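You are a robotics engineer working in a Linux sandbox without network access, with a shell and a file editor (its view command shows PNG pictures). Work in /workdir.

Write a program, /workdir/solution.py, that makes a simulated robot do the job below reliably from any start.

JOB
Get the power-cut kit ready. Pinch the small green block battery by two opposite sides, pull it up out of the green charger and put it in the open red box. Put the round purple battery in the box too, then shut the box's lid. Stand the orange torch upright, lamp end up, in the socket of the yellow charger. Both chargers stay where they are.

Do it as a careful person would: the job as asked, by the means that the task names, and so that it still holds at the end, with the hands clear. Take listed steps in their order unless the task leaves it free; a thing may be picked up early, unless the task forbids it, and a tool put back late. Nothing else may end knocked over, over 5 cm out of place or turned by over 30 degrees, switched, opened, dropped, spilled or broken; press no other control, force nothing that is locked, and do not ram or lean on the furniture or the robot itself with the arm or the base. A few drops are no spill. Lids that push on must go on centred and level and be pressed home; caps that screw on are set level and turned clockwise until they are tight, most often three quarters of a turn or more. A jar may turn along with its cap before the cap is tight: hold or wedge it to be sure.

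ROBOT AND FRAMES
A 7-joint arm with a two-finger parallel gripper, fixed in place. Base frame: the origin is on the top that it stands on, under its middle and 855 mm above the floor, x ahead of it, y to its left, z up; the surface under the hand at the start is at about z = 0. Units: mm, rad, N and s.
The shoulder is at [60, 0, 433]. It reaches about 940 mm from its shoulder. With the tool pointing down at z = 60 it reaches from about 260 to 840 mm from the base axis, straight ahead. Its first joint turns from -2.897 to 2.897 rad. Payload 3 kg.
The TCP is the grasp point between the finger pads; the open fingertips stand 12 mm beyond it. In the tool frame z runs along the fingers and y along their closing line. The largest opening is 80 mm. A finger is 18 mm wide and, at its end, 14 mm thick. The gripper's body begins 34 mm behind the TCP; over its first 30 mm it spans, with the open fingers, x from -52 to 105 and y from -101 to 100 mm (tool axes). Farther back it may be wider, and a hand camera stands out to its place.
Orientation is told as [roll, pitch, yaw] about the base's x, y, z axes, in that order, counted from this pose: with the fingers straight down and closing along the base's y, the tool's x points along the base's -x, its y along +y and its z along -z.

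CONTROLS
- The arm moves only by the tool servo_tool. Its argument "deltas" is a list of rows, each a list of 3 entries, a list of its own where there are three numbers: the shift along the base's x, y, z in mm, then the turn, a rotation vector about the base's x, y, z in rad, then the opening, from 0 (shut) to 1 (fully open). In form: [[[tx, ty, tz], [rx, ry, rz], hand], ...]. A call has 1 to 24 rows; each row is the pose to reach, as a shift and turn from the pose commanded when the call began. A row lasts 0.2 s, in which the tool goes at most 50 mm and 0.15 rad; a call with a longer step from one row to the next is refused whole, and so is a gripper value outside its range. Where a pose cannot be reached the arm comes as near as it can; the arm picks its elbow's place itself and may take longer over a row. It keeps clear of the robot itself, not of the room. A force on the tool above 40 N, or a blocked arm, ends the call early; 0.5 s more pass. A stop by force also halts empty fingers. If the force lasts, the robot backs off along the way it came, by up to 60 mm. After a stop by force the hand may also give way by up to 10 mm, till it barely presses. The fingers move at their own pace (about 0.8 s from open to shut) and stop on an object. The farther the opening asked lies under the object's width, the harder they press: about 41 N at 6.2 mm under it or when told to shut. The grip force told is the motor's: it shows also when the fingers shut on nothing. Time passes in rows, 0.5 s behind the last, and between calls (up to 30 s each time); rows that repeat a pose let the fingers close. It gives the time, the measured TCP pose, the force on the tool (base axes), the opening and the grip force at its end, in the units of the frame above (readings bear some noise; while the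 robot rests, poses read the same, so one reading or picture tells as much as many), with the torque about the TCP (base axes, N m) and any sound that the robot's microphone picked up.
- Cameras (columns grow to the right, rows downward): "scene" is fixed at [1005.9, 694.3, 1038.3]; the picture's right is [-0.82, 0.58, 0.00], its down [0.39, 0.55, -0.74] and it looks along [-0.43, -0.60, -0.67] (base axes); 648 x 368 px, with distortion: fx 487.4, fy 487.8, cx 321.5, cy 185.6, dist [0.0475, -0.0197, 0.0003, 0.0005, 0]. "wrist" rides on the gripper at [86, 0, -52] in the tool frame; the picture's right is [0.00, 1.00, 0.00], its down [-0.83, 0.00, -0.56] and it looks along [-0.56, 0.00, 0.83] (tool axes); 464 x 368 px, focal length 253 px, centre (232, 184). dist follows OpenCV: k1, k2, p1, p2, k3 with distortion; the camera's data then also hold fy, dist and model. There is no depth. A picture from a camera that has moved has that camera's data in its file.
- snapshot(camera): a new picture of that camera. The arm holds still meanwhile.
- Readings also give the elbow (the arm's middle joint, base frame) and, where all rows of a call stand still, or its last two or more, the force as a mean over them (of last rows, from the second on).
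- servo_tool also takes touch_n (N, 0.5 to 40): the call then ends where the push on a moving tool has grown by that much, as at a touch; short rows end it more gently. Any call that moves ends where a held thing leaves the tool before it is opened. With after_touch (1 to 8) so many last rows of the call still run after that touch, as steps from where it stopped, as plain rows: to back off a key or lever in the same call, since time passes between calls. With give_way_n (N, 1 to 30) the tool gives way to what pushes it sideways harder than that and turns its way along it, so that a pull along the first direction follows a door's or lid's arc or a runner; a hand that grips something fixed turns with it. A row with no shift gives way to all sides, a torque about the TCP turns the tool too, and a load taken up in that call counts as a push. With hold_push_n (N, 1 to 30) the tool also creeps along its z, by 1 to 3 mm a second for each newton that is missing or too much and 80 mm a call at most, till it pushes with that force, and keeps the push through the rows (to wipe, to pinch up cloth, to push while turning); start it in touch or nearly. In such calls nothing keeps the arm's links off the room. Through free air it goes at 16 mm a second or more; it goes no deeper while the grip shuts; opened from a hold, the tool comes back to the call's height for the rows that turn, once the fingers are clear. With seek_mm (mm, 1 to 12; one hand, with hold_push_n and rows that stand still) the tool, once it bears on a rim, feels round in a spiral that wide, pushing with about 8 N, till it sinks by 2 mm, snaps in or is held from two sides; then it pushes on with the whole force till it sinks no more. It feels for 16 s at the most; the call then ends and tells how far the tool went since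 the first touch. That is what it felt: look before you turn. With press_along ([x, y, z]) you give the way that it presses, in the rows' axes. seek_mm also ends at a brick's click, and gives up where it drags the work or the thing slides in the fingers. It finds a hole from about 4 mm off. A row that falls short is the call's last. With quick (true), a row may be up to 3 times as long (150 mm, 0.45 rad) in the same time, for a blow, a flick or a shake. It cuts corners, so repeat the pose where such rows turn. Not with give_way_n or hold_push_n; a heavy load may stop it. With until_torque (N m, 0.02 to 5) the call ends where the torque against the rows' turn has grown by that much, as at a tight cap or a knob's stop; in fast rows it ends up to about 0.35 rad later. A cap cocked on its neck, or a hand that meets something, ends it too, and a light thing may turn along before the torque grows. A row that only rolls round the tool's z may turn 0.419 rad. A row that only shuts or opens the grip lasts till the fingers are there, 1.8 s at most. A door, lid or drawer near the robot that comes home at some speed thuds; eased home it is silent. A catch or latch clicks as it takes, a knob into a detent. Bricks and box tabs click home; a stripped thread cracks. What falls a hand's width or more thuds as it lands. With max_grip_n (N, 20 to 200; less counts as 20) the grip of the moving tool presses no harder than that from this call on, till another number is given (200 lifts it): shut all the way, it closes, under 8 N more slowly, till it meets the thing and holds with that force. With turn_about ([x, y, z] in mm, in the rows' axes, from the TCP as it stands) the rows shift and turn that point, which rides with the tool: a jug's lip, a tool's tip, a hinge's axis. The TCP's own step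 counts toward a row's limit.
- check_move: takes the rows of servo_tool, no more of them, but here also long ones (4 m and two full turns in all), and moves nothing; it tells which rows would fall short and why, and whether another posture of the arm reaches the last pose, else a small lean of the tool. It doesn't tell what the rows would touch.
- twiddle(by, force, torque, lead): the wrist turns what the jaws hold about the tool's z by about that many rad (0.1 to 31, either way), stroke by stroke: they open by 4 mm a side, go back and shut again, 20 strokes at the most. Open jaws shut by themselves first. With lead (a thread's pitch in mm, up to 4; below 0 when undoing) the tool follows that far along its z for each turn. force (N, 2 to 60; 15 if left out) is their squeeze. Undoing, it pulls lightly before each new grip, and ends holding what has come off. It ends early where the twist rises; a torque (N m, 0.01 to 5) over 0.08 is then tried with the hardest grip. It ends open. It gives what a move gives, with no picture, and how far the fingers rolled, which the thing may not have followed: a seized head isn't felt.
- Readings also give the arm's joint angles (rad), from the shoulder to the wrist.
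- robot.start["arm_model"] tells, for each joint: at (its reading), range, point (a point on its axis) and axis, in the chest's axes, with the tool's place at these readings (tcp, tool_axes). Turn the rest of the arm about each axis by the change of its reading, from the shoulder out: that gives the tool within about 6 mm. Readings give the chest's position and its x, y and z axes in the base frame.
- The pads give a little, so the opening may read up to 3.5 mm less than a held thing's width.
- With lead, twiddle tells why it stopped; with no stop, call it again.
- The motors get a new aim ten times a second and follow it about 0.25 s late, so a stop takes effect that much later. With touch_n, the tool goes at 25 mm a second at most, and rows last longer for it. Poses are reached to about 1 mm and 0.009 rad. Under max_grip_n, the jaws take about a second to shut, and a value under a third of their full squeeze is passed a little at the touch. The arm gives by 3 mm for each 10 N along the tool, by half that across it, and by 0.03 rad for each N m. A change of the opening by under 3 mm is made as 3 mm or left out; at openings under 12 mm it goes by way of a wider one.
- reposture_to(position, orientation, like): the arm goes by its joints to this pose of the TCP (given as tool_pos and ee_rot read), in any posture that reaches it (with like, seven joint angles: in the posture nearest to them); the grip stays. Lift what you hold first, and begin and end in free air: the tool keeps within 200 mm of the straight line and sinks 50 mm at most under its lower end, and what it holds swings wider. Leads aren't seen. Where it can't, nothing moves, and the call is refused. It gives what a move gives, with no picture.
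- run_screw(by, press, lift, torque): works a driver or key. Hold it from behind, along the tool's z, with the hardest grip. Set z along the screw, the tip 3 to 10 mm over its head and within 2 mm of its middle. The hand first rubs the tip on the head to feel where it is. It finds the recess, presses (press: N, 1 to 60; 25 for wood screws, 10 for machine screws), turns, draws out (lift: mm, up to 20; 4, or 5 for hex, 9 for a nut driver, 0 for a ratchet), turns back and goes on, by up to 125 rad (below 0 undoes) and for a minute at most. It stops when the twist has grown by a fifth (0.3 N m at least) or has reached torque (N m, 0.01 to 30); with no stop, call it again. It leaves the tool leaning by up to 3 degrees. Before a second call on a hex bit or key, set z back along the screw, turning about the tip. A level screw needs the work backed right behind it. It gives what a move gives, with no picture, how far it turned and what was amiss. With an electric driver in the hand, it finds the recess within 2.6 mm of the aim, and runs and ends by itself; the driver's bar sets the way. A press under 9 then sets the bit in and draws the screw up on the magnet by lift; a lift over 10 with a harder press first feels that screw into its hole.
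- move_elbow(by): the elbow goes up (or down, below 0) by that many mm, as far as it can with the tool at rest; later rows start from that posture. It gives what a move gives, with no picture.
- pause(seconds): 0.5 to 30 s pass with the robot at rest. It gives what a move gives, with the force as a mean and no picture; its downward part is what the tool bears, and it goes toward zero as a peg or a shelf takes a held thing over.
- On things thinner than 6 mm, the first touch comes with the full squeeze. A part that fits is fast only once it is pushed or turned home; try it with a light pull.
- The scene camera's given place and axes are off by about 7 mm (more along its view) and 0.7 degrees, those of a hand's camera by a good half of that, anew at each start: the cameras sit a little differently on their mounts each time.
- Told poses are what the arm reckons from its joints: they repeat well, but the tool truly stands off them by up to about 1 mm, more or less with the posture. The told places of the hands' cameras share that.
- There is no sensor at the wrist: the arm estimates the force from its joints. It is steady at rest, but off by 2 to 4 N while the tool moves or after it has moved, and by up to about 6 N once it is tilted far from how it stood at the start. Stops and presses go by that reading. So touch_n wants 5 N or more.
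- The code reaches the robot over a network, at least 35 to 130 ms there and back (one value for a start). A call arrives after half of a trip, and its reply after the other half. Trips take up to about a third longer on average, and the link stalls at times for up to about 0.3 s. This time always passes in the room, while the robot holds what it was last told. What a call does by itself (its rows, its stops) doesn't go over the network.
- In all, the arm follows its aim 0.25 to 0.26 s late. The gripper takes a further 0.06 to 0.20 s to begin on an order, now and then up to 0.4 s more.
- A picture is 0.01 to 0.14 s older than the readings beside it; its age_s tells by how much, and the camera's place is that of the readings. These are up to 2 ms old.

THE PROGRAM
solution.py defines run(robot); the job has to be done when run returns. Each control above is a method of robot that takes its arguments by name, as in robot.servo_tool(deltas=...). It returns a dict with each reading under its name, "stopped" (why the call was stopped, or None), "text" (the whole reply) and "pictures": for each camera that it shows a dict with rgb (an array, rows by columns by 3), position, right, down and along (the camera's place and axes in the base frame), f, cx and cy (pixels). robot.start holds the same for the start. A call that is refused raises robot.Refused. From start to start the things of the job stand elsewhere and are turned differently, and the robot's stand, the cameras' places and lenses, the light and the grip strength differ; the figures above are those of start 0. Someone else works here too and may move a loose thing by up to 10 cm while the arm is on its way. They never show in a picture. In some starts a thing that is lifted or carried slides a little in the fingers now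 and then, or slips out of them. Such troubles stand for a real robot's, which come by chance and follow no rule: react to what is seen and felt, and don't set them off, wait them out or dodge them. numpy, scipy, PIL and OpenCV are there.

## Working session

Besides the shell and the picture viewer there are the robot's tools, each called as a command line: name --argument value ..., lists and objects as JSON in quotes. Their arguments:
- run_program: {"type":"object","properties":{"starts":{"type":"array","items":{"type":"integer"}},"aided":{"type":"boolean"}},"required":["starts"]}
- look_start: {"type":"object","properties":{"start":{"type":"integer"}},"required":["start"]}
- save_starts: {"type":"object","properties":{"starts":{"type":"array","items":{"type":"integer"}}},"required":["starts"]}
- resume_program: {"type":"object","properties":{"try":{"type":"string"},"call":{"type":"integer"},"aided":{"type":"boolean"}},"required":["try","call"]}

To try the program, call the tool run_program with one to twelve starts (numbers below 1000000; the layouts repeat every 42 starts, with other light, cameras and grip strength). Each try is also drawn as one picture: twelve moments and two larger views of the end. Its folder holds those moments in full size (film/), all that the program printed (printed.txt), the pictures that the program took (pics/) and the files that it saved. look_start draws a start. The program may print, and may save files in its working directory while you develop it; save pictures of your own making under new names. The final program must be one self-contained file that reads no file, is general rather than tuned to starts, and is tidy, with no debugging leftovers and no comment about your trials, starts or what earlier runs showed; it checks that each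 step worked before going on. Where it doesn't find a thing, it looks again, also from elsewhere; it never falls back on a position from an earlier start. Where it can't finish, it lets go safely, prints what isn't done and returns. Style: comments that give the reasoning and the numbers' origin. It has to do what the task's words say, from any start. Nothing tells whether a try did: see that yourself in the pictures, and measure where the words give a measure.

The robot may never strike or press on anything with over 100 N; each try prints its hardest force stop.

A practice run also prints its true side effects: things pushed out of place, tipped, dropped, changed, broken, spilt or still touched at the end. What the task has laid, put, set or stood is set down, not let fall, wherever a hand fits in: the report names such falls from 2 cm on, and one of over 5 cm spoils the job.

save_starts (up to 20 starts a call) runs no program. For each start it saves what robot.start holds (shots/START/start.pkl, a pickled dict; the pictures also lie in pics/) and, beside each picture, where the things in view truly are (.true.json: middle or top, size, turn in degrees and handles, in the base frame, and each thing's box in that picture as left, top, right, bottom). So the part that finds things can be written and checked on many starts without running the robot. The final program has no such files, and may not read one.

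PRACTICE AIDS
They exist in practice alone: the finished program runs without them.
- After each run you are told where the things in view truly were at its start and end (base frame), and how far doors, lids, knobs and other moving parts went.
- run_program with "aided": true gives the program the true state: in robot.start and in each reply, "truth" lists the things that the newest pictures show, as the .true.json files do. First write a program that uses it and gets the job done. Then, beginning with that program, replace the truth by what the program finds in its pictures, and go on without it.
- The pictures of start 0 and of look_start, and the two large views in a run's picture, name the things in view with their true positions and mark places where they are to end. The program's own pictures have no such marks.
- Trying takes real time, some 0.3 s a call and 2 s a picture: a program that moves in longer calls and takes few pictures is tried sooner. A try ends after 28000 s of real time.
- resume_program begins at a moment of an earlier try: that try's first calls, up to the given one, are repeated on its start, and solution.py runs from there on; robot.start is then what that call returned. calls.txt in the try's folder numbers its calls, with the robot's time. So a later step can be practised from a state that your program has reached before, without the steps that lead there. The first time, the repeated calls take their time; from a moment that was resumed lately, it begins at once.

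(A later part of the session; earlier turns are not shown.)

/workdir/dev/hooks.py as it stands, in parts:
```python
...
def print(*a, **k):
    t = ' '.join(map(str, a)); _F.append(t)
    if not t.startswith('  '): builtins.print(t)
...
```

```bash
cd /workdir; wc -l solution.py
```

```text
1863 solution.py
```

```bash
cd /workdir; cut -c1-200 runs/023_start1001/calls.txt | sed -n 1,125p; ls runs/023_start1001/film
```

```text
1 4.2 s servo_tool
2 5.6 s reposture_to
3 7.1 s reposture_to
4 8.4 s reposture_to
5 11.7 s servo_tool
6 13.5 s servo_tool
7 13.6 s snapshot
8 13.7 s snapshot
9 16.5 s servo_tool
10 17.9 s reposture_to
11 19.9 s servo_tool
12 22.4 s servo_tool
13 22.5 s snapshot
14 22.6 s snapshot
15 24.7 s servo_tool
16 27.2 s servo_tool
17 27.3 s snapshot
18 27.4 s snapshot
19 30.9 s servo_tool
20 30.9 s snapshot
21 31.0 s snapshot
22 35.3 s servo_tool
23 36.8 s servo_tool
24 38.0 s servo_tool
25 38.1 s snapshot
26 38.2 s snapshot
27 41.0 s servo_tool
28 41.0 s snapshot
29 41.1 s snapshot
30 45.5 s servo_tool
31 45.6 s snapshot
32 45.7 s snapshot
33 48.7 s servo_tool
34 48.8 s snapshot
35 48.9 s snapshot
36 51.6 s servo_tool
37 54.8 s servo_tool
38 54.8 s snapshot
39 54.9 s snapshot
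40 56.4 s servo_tool
41 59.5 s servo_tool
42 61.4 s servo_tool
43 63.4 s servo_tool
44 63.5 s snapshot
45 63.6 s snapshot
46 69.0 s servo_tool
47 70.1 s reposture_to
48 70.2 s snapshot
49 70.3 s snapshot
50 71.6 s servo_tool
51 76.3 s servo_tool
52 77.7 s servo_tool
53 79.6 s servo_tool
54 82.3 s servo_tool
55 82.4 s snapshot
56 82.5 s snapshot
57 86.1 s servo_tool
58 87.3 s servo_tool
59 88.3 s reposture_to
60 93.2 s servo_tool
61 93.3 s snapshot
62 93.4 s snapshot
63 94.8 s servo_tool
64 98.3 s servo_tool
65 99.7 s servo_tool
66 101.5 s servo_tool
67 101.5 s snapshot
68 101.6 s snapshot
69 108.6 s servo_tool
70 109.9 s reposture_to
71 113.1 s servo_tool
72 117.5 s servo_tool
73 117.6 s snapshot
74 117.7 s snapshot
75 119.1 s servo_tool
76 122.8 s servo_tool
77 123.9 s servo_tool
78 125.9 s servo_tool
79 128.4 s servo_tool
80 128.5 s snapshot
81 128.6 s snapshot
82 131.4 s servo_tool
83 131.6 s snapshot
84 131.7 s snapshot
85 133.8 s servo_tool
86 135.9 s servo_tool
87 136.0 s snapshot
88 136.1 s snapshot
89 139.9 s servo_tool
90 145.2 s servo_tool
91 146.6 s servo_tool
92 149.2 s servo_tool
93 149.3 s snapshot
94 149.4 s snapshot
95 151.9 s servo_tool
96 156.0 s servo_tool
97 158.0 s servo_tool
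98 159.1 s servo_tool
99 161.8 s servo_tool
100 165.8 s servo_tool
101 165.9 s snapshot
102 166.0 s snapshot
103 168.7 s servo_tool
104 171.4 s servo_tool
105 172.8 s servo_tool
106 172.9 s snapshot
107 173.0 s snapshot
108 174.3 s servo_tool
109 177.9 s servo_tool
110 179.8 s servo_tool
111 181.6 s servo_tool
112 181.6 s snapshot
113 181.8 s snapshot
114 185.6 s servo_tool
115 188.8 s servo_tool
116 190.0 s reposture_to
117 191.6 s servo_tool
118 193.5 s servo_tool
119 193.6 s snapshot
120 193.7 s snapshot
121 195.2 s servo_tool
122 199.8 s servo_tool
123 201.2 s servo_tool
124 203.2 s servo_tool
125 205.3 s servo_tool
00_0s.png
01_20s.png
02_37s.png
03_49s.png
04_63s.png
05_82s.png
06_100s.png
07_118s.png
08_136s.png
09_166s.png
10_194s.png
11_209s.png
```

View /workdir/runs/023_start1001/film.png

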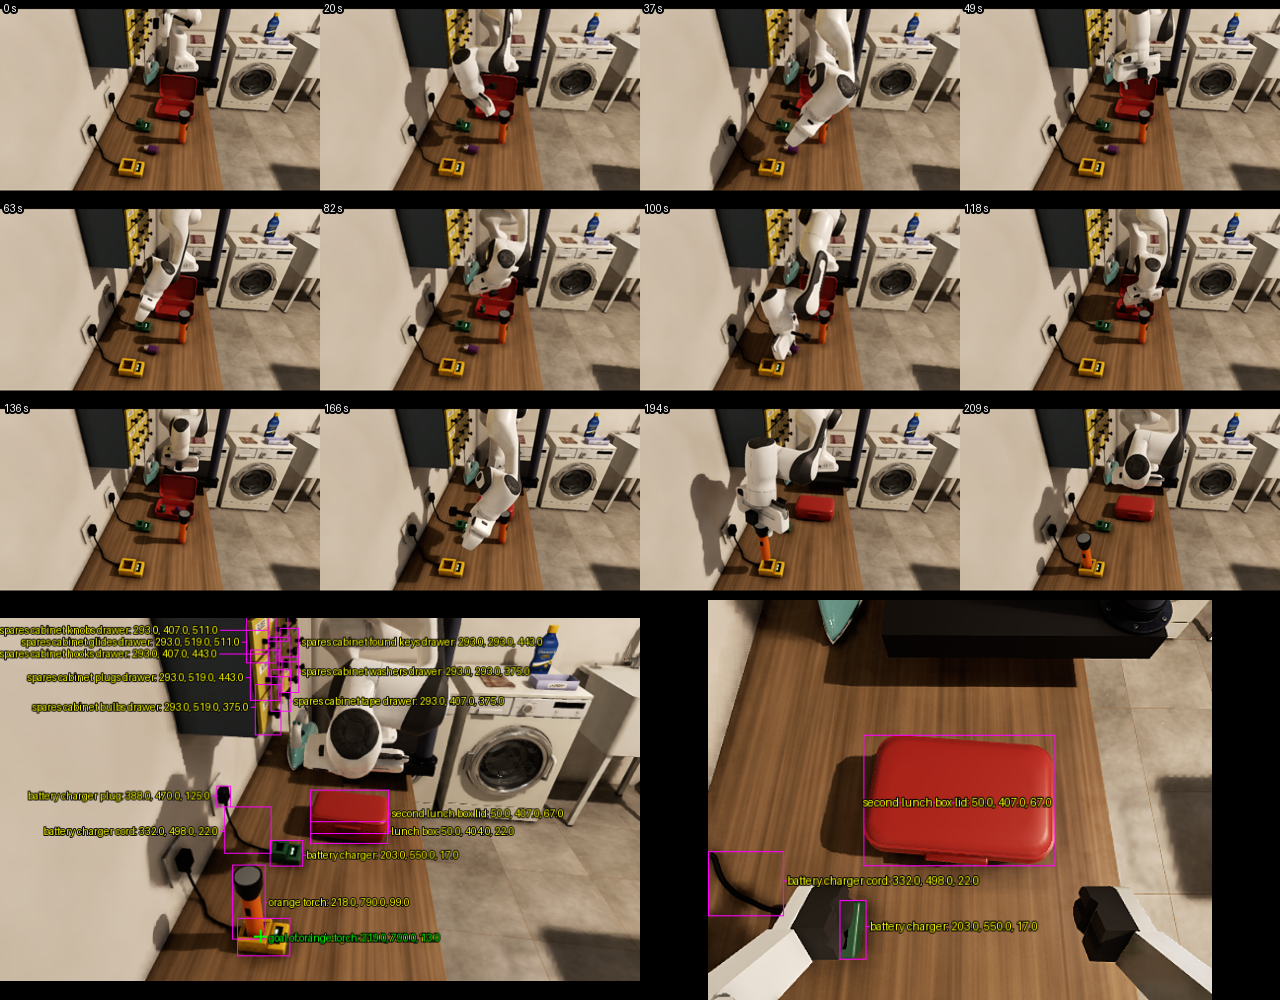

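```bash
cd /workdir; cat > dev/inbox.py <<'EOF'
"""Contact sheet: for each run, the last wrist picture with the purple cell in it, and the end view."""
import sys, glob, os
import numpy as np, cv2
tiles=[]
for run in sys.argv[1:]:
    best=None
    for f in sorted(glob.glob(run+'/pics/*_wrist.png')):
        im=cv2.imread(f); hsv=cv2.cvtColor(im,cv2.COLOR_BGR2HSV)
        p=((hsv[...,0]>125)&(hsv[...,0]<165)&(hsv[...,1]>70)&(hsv[...,2]>20)).astype(np.uint8)
        p=cv2.morphologyEx(p,cv2.MORPH_OPEN,np.ones((5,5),np.uint8))
        if p.sum()>150: best=(f,im,np.argwhere(p).mean(0))
    f,im,c=best
    im=(255*(im/255.)**0.7).astype(np.uint8)
    im=cv2.resize(im,(400,317))
    cv2.putText(im,os.path.basename(run)[9:]+' '+os.path.basename(f)[:3],(5,20),0,0.7,(0,255,255),2)
    tiles.append(im)
while len(tiles)%4: tiles.append(np.zeros_like(tiles[0]))
cv2.imwrite('/tmp/inbox.png',np.vstack([np.hstack(tiles[i:i+4]) for i in range(0,len(tiles),4)]))
EOF
python dev/inbox.py runs/023_start10*
```

```text
(no output)
```

View /tmp/inbox.png

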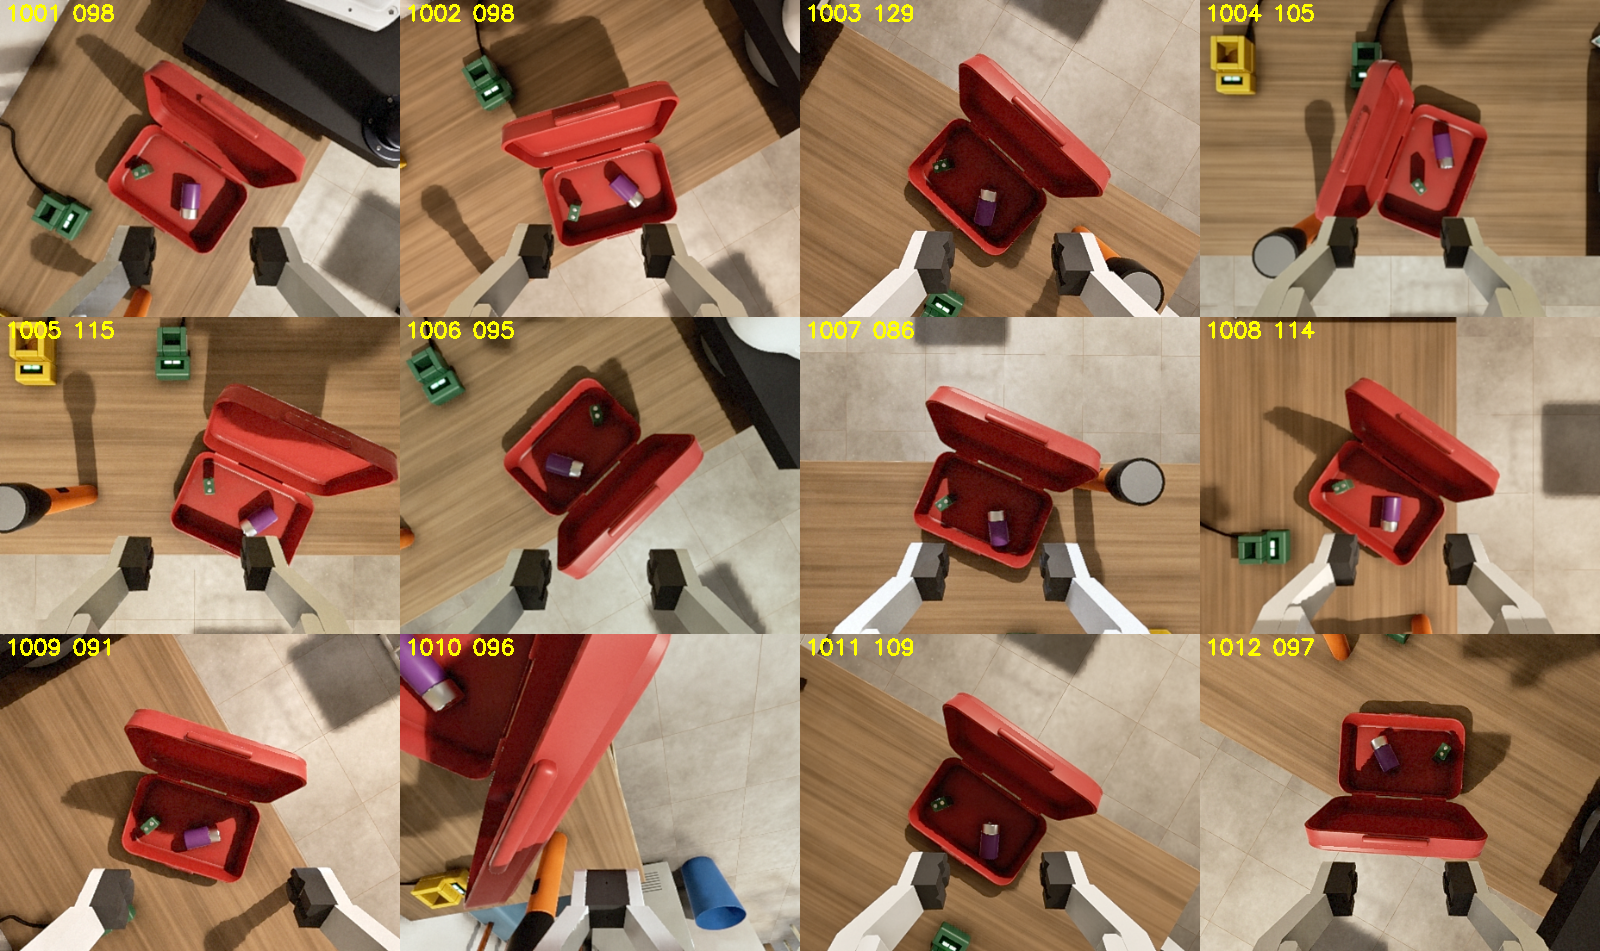

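```bash
cd /workdir; ls runs/023_start1010/pics/*wrist.png | tr '\n' ' '; python - <<'EOF'
import cv2, glob, numpy as np
fs=[f for f in sorted(glob.glob('/workdir/runs/023_start1010/pics/*_wrist.png')) if 80<=int(f.split('/')[-1][:3])<=104]
print(fs)
t=[]
for f in fs:
    im=cv2.imread(f); im=(255*(im/255.)**0.7).astype(np.uint8); cv2.putText(im,f.split('/')[-1][:3],(5,20),0,0.7,(0,255,255),2); t.append(im)
cv2.imwrite('/tmp/a.png',np.hstack(t))
EOF
grep -H "" runs/023_start10*/printed.txt; grep -il "force" runs/023_start10*/calls.txt
```

```text
runs/023_start1010/pics/000_wrist.png runs/023_start1010/pics/004_wrist.png runs/023_start1010/pics/010_wrist.png runs/023_start1010/pics/013_wrist.png runs/023_start1010/pics/019_wrist.png runs/023_start1010/pics/022_wrist.png runs/023_start1010/pics/025_wrist.png runs/023_start1010/pics/028_wrist.png runs/023_start1010/pics/031_wrist.png runs/023_start1010/pics/037_wrist.png runs/023_start1010/pics/044_wrist.png runs/023_start1010/pics/051_wrist.png runs/023_start1010/pics/060_wrist.png runs/023_start1010/pics/069_wrist.png runs/023_start1010/pics/076_wrist.png runs/023_start1010/pics/081_wrist.png runs/023_start1010/pics/089_wrist.png runs/023_start1010/pics/092_wrist.png runs/023_start1010/pics/096_wrist.png runs/023_start1010/pics/103_wrist.png runs/023_start1010/pics/110_wrist.png runs/023_start1010/pics/115_wrist.png runs/023_start1010/pics/122_wrist.png runs/023_start1010/pics/126_wrist.png runs/023_start1010/pics/131_wrist.png runs/023_start1010/pics/137_wrist.png runs/023_start1010/pics/142_wrist.png runs/023_start1010/pics/150_wrist.png runs/023_start1010/pics/153_wrist.png ['/workdir/runs/023_start1010/pics/081_wrist.png', '/workdir/runs/023_start1010/pics/089_wrist.png', '/workdir/runs/023_start1010/pics/092_wrist.png',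 '/workdir/runs/023_start1010/pics/096_wrist.png', '/workdir/runs/023_start1010/pics/103_wrist.png']
runs/023_start1001/printed.txt:Done.
runs/023_start1002/printed.txt:the round battery in the box: the cell lies elsewhere than planned
runs/023_start1002/printed.txt:Done.
runs/023_start1003/printed.txt:the block battery in the box: the arm finds no free way
runs/023_start1003/printed.txt:the round battery in the box: the cell has slipped out of the fingers
runs/023_start1003/printed.txt:the torch in its charger: the torch has slipped out of the fingers
runs/023_start1003/printed.txt:Done.
runs/023_start1004/printed.txt:Done.
runs/023_start1005/printed.txt:the block battery in the box: the arm finds no free way
runs/023_start1005/printed.txt:Done.
runs/023_start1006/printed.txt:the round battery in the box: the cell lies elsewhere than planned
runs/023_start1006/printed.txt:the torch in its charger: the torch has slipped out of the fingers
runs/023_start1006/printed.txt:the torch in its charger: the torch has slipped out of the fingers
runs/023_start1006/printed.txt:Done.
runs/023_start1007/printed.txt:Done.
runs/023_start1008/printed.txt:the block battery in the box: the arm finds no free way
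runs/023_start1008/printed.txt:Done.
runs/023_start1009/printed.txt:Done.
runs/023_start1010/printed.txt:the torch in its charger: the torch has slipped out of the fingers
runs/023_start1010/printed.txt:Done.
runs/023_start1011/printed.txt:the round battery in the box: the cell lies elsewhere than planned
runs/023_start1011/printed.txt:the round battery in the box: the cell has slipped out of the fingers
runs/023_start1011/printed.txt:Done.
runs/023_start1012/printed.txt:Done.
```

View /tmp/a.png

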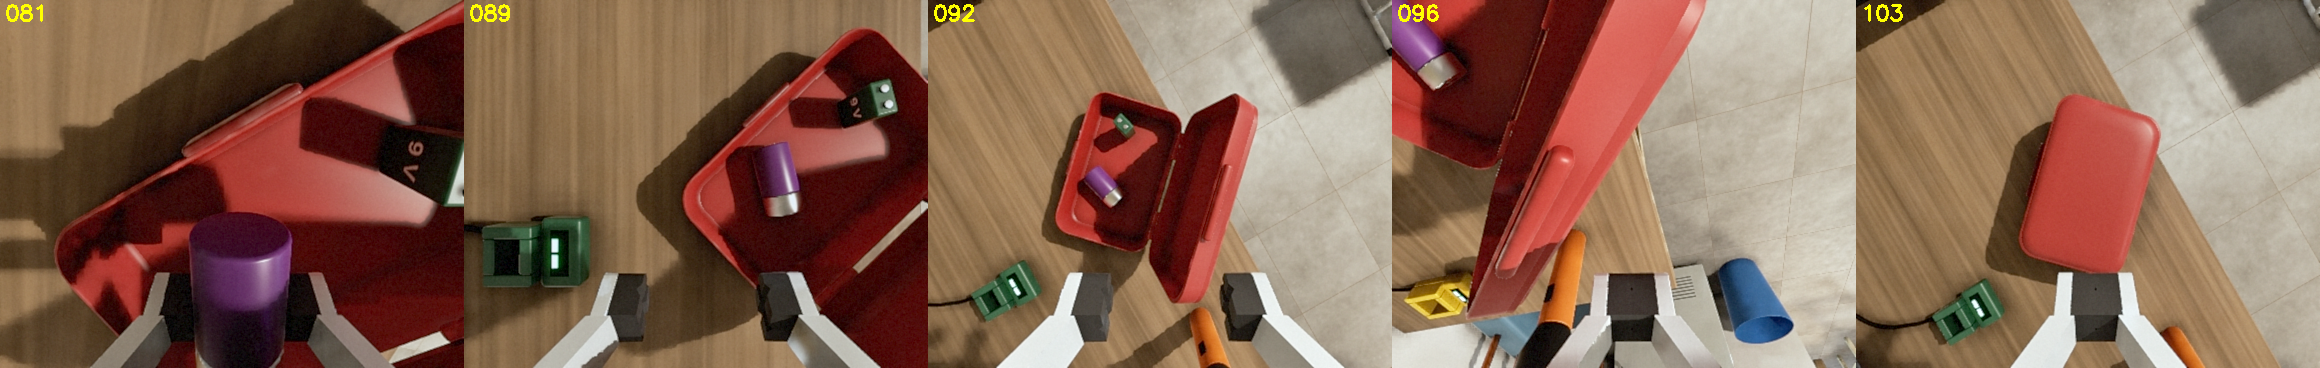

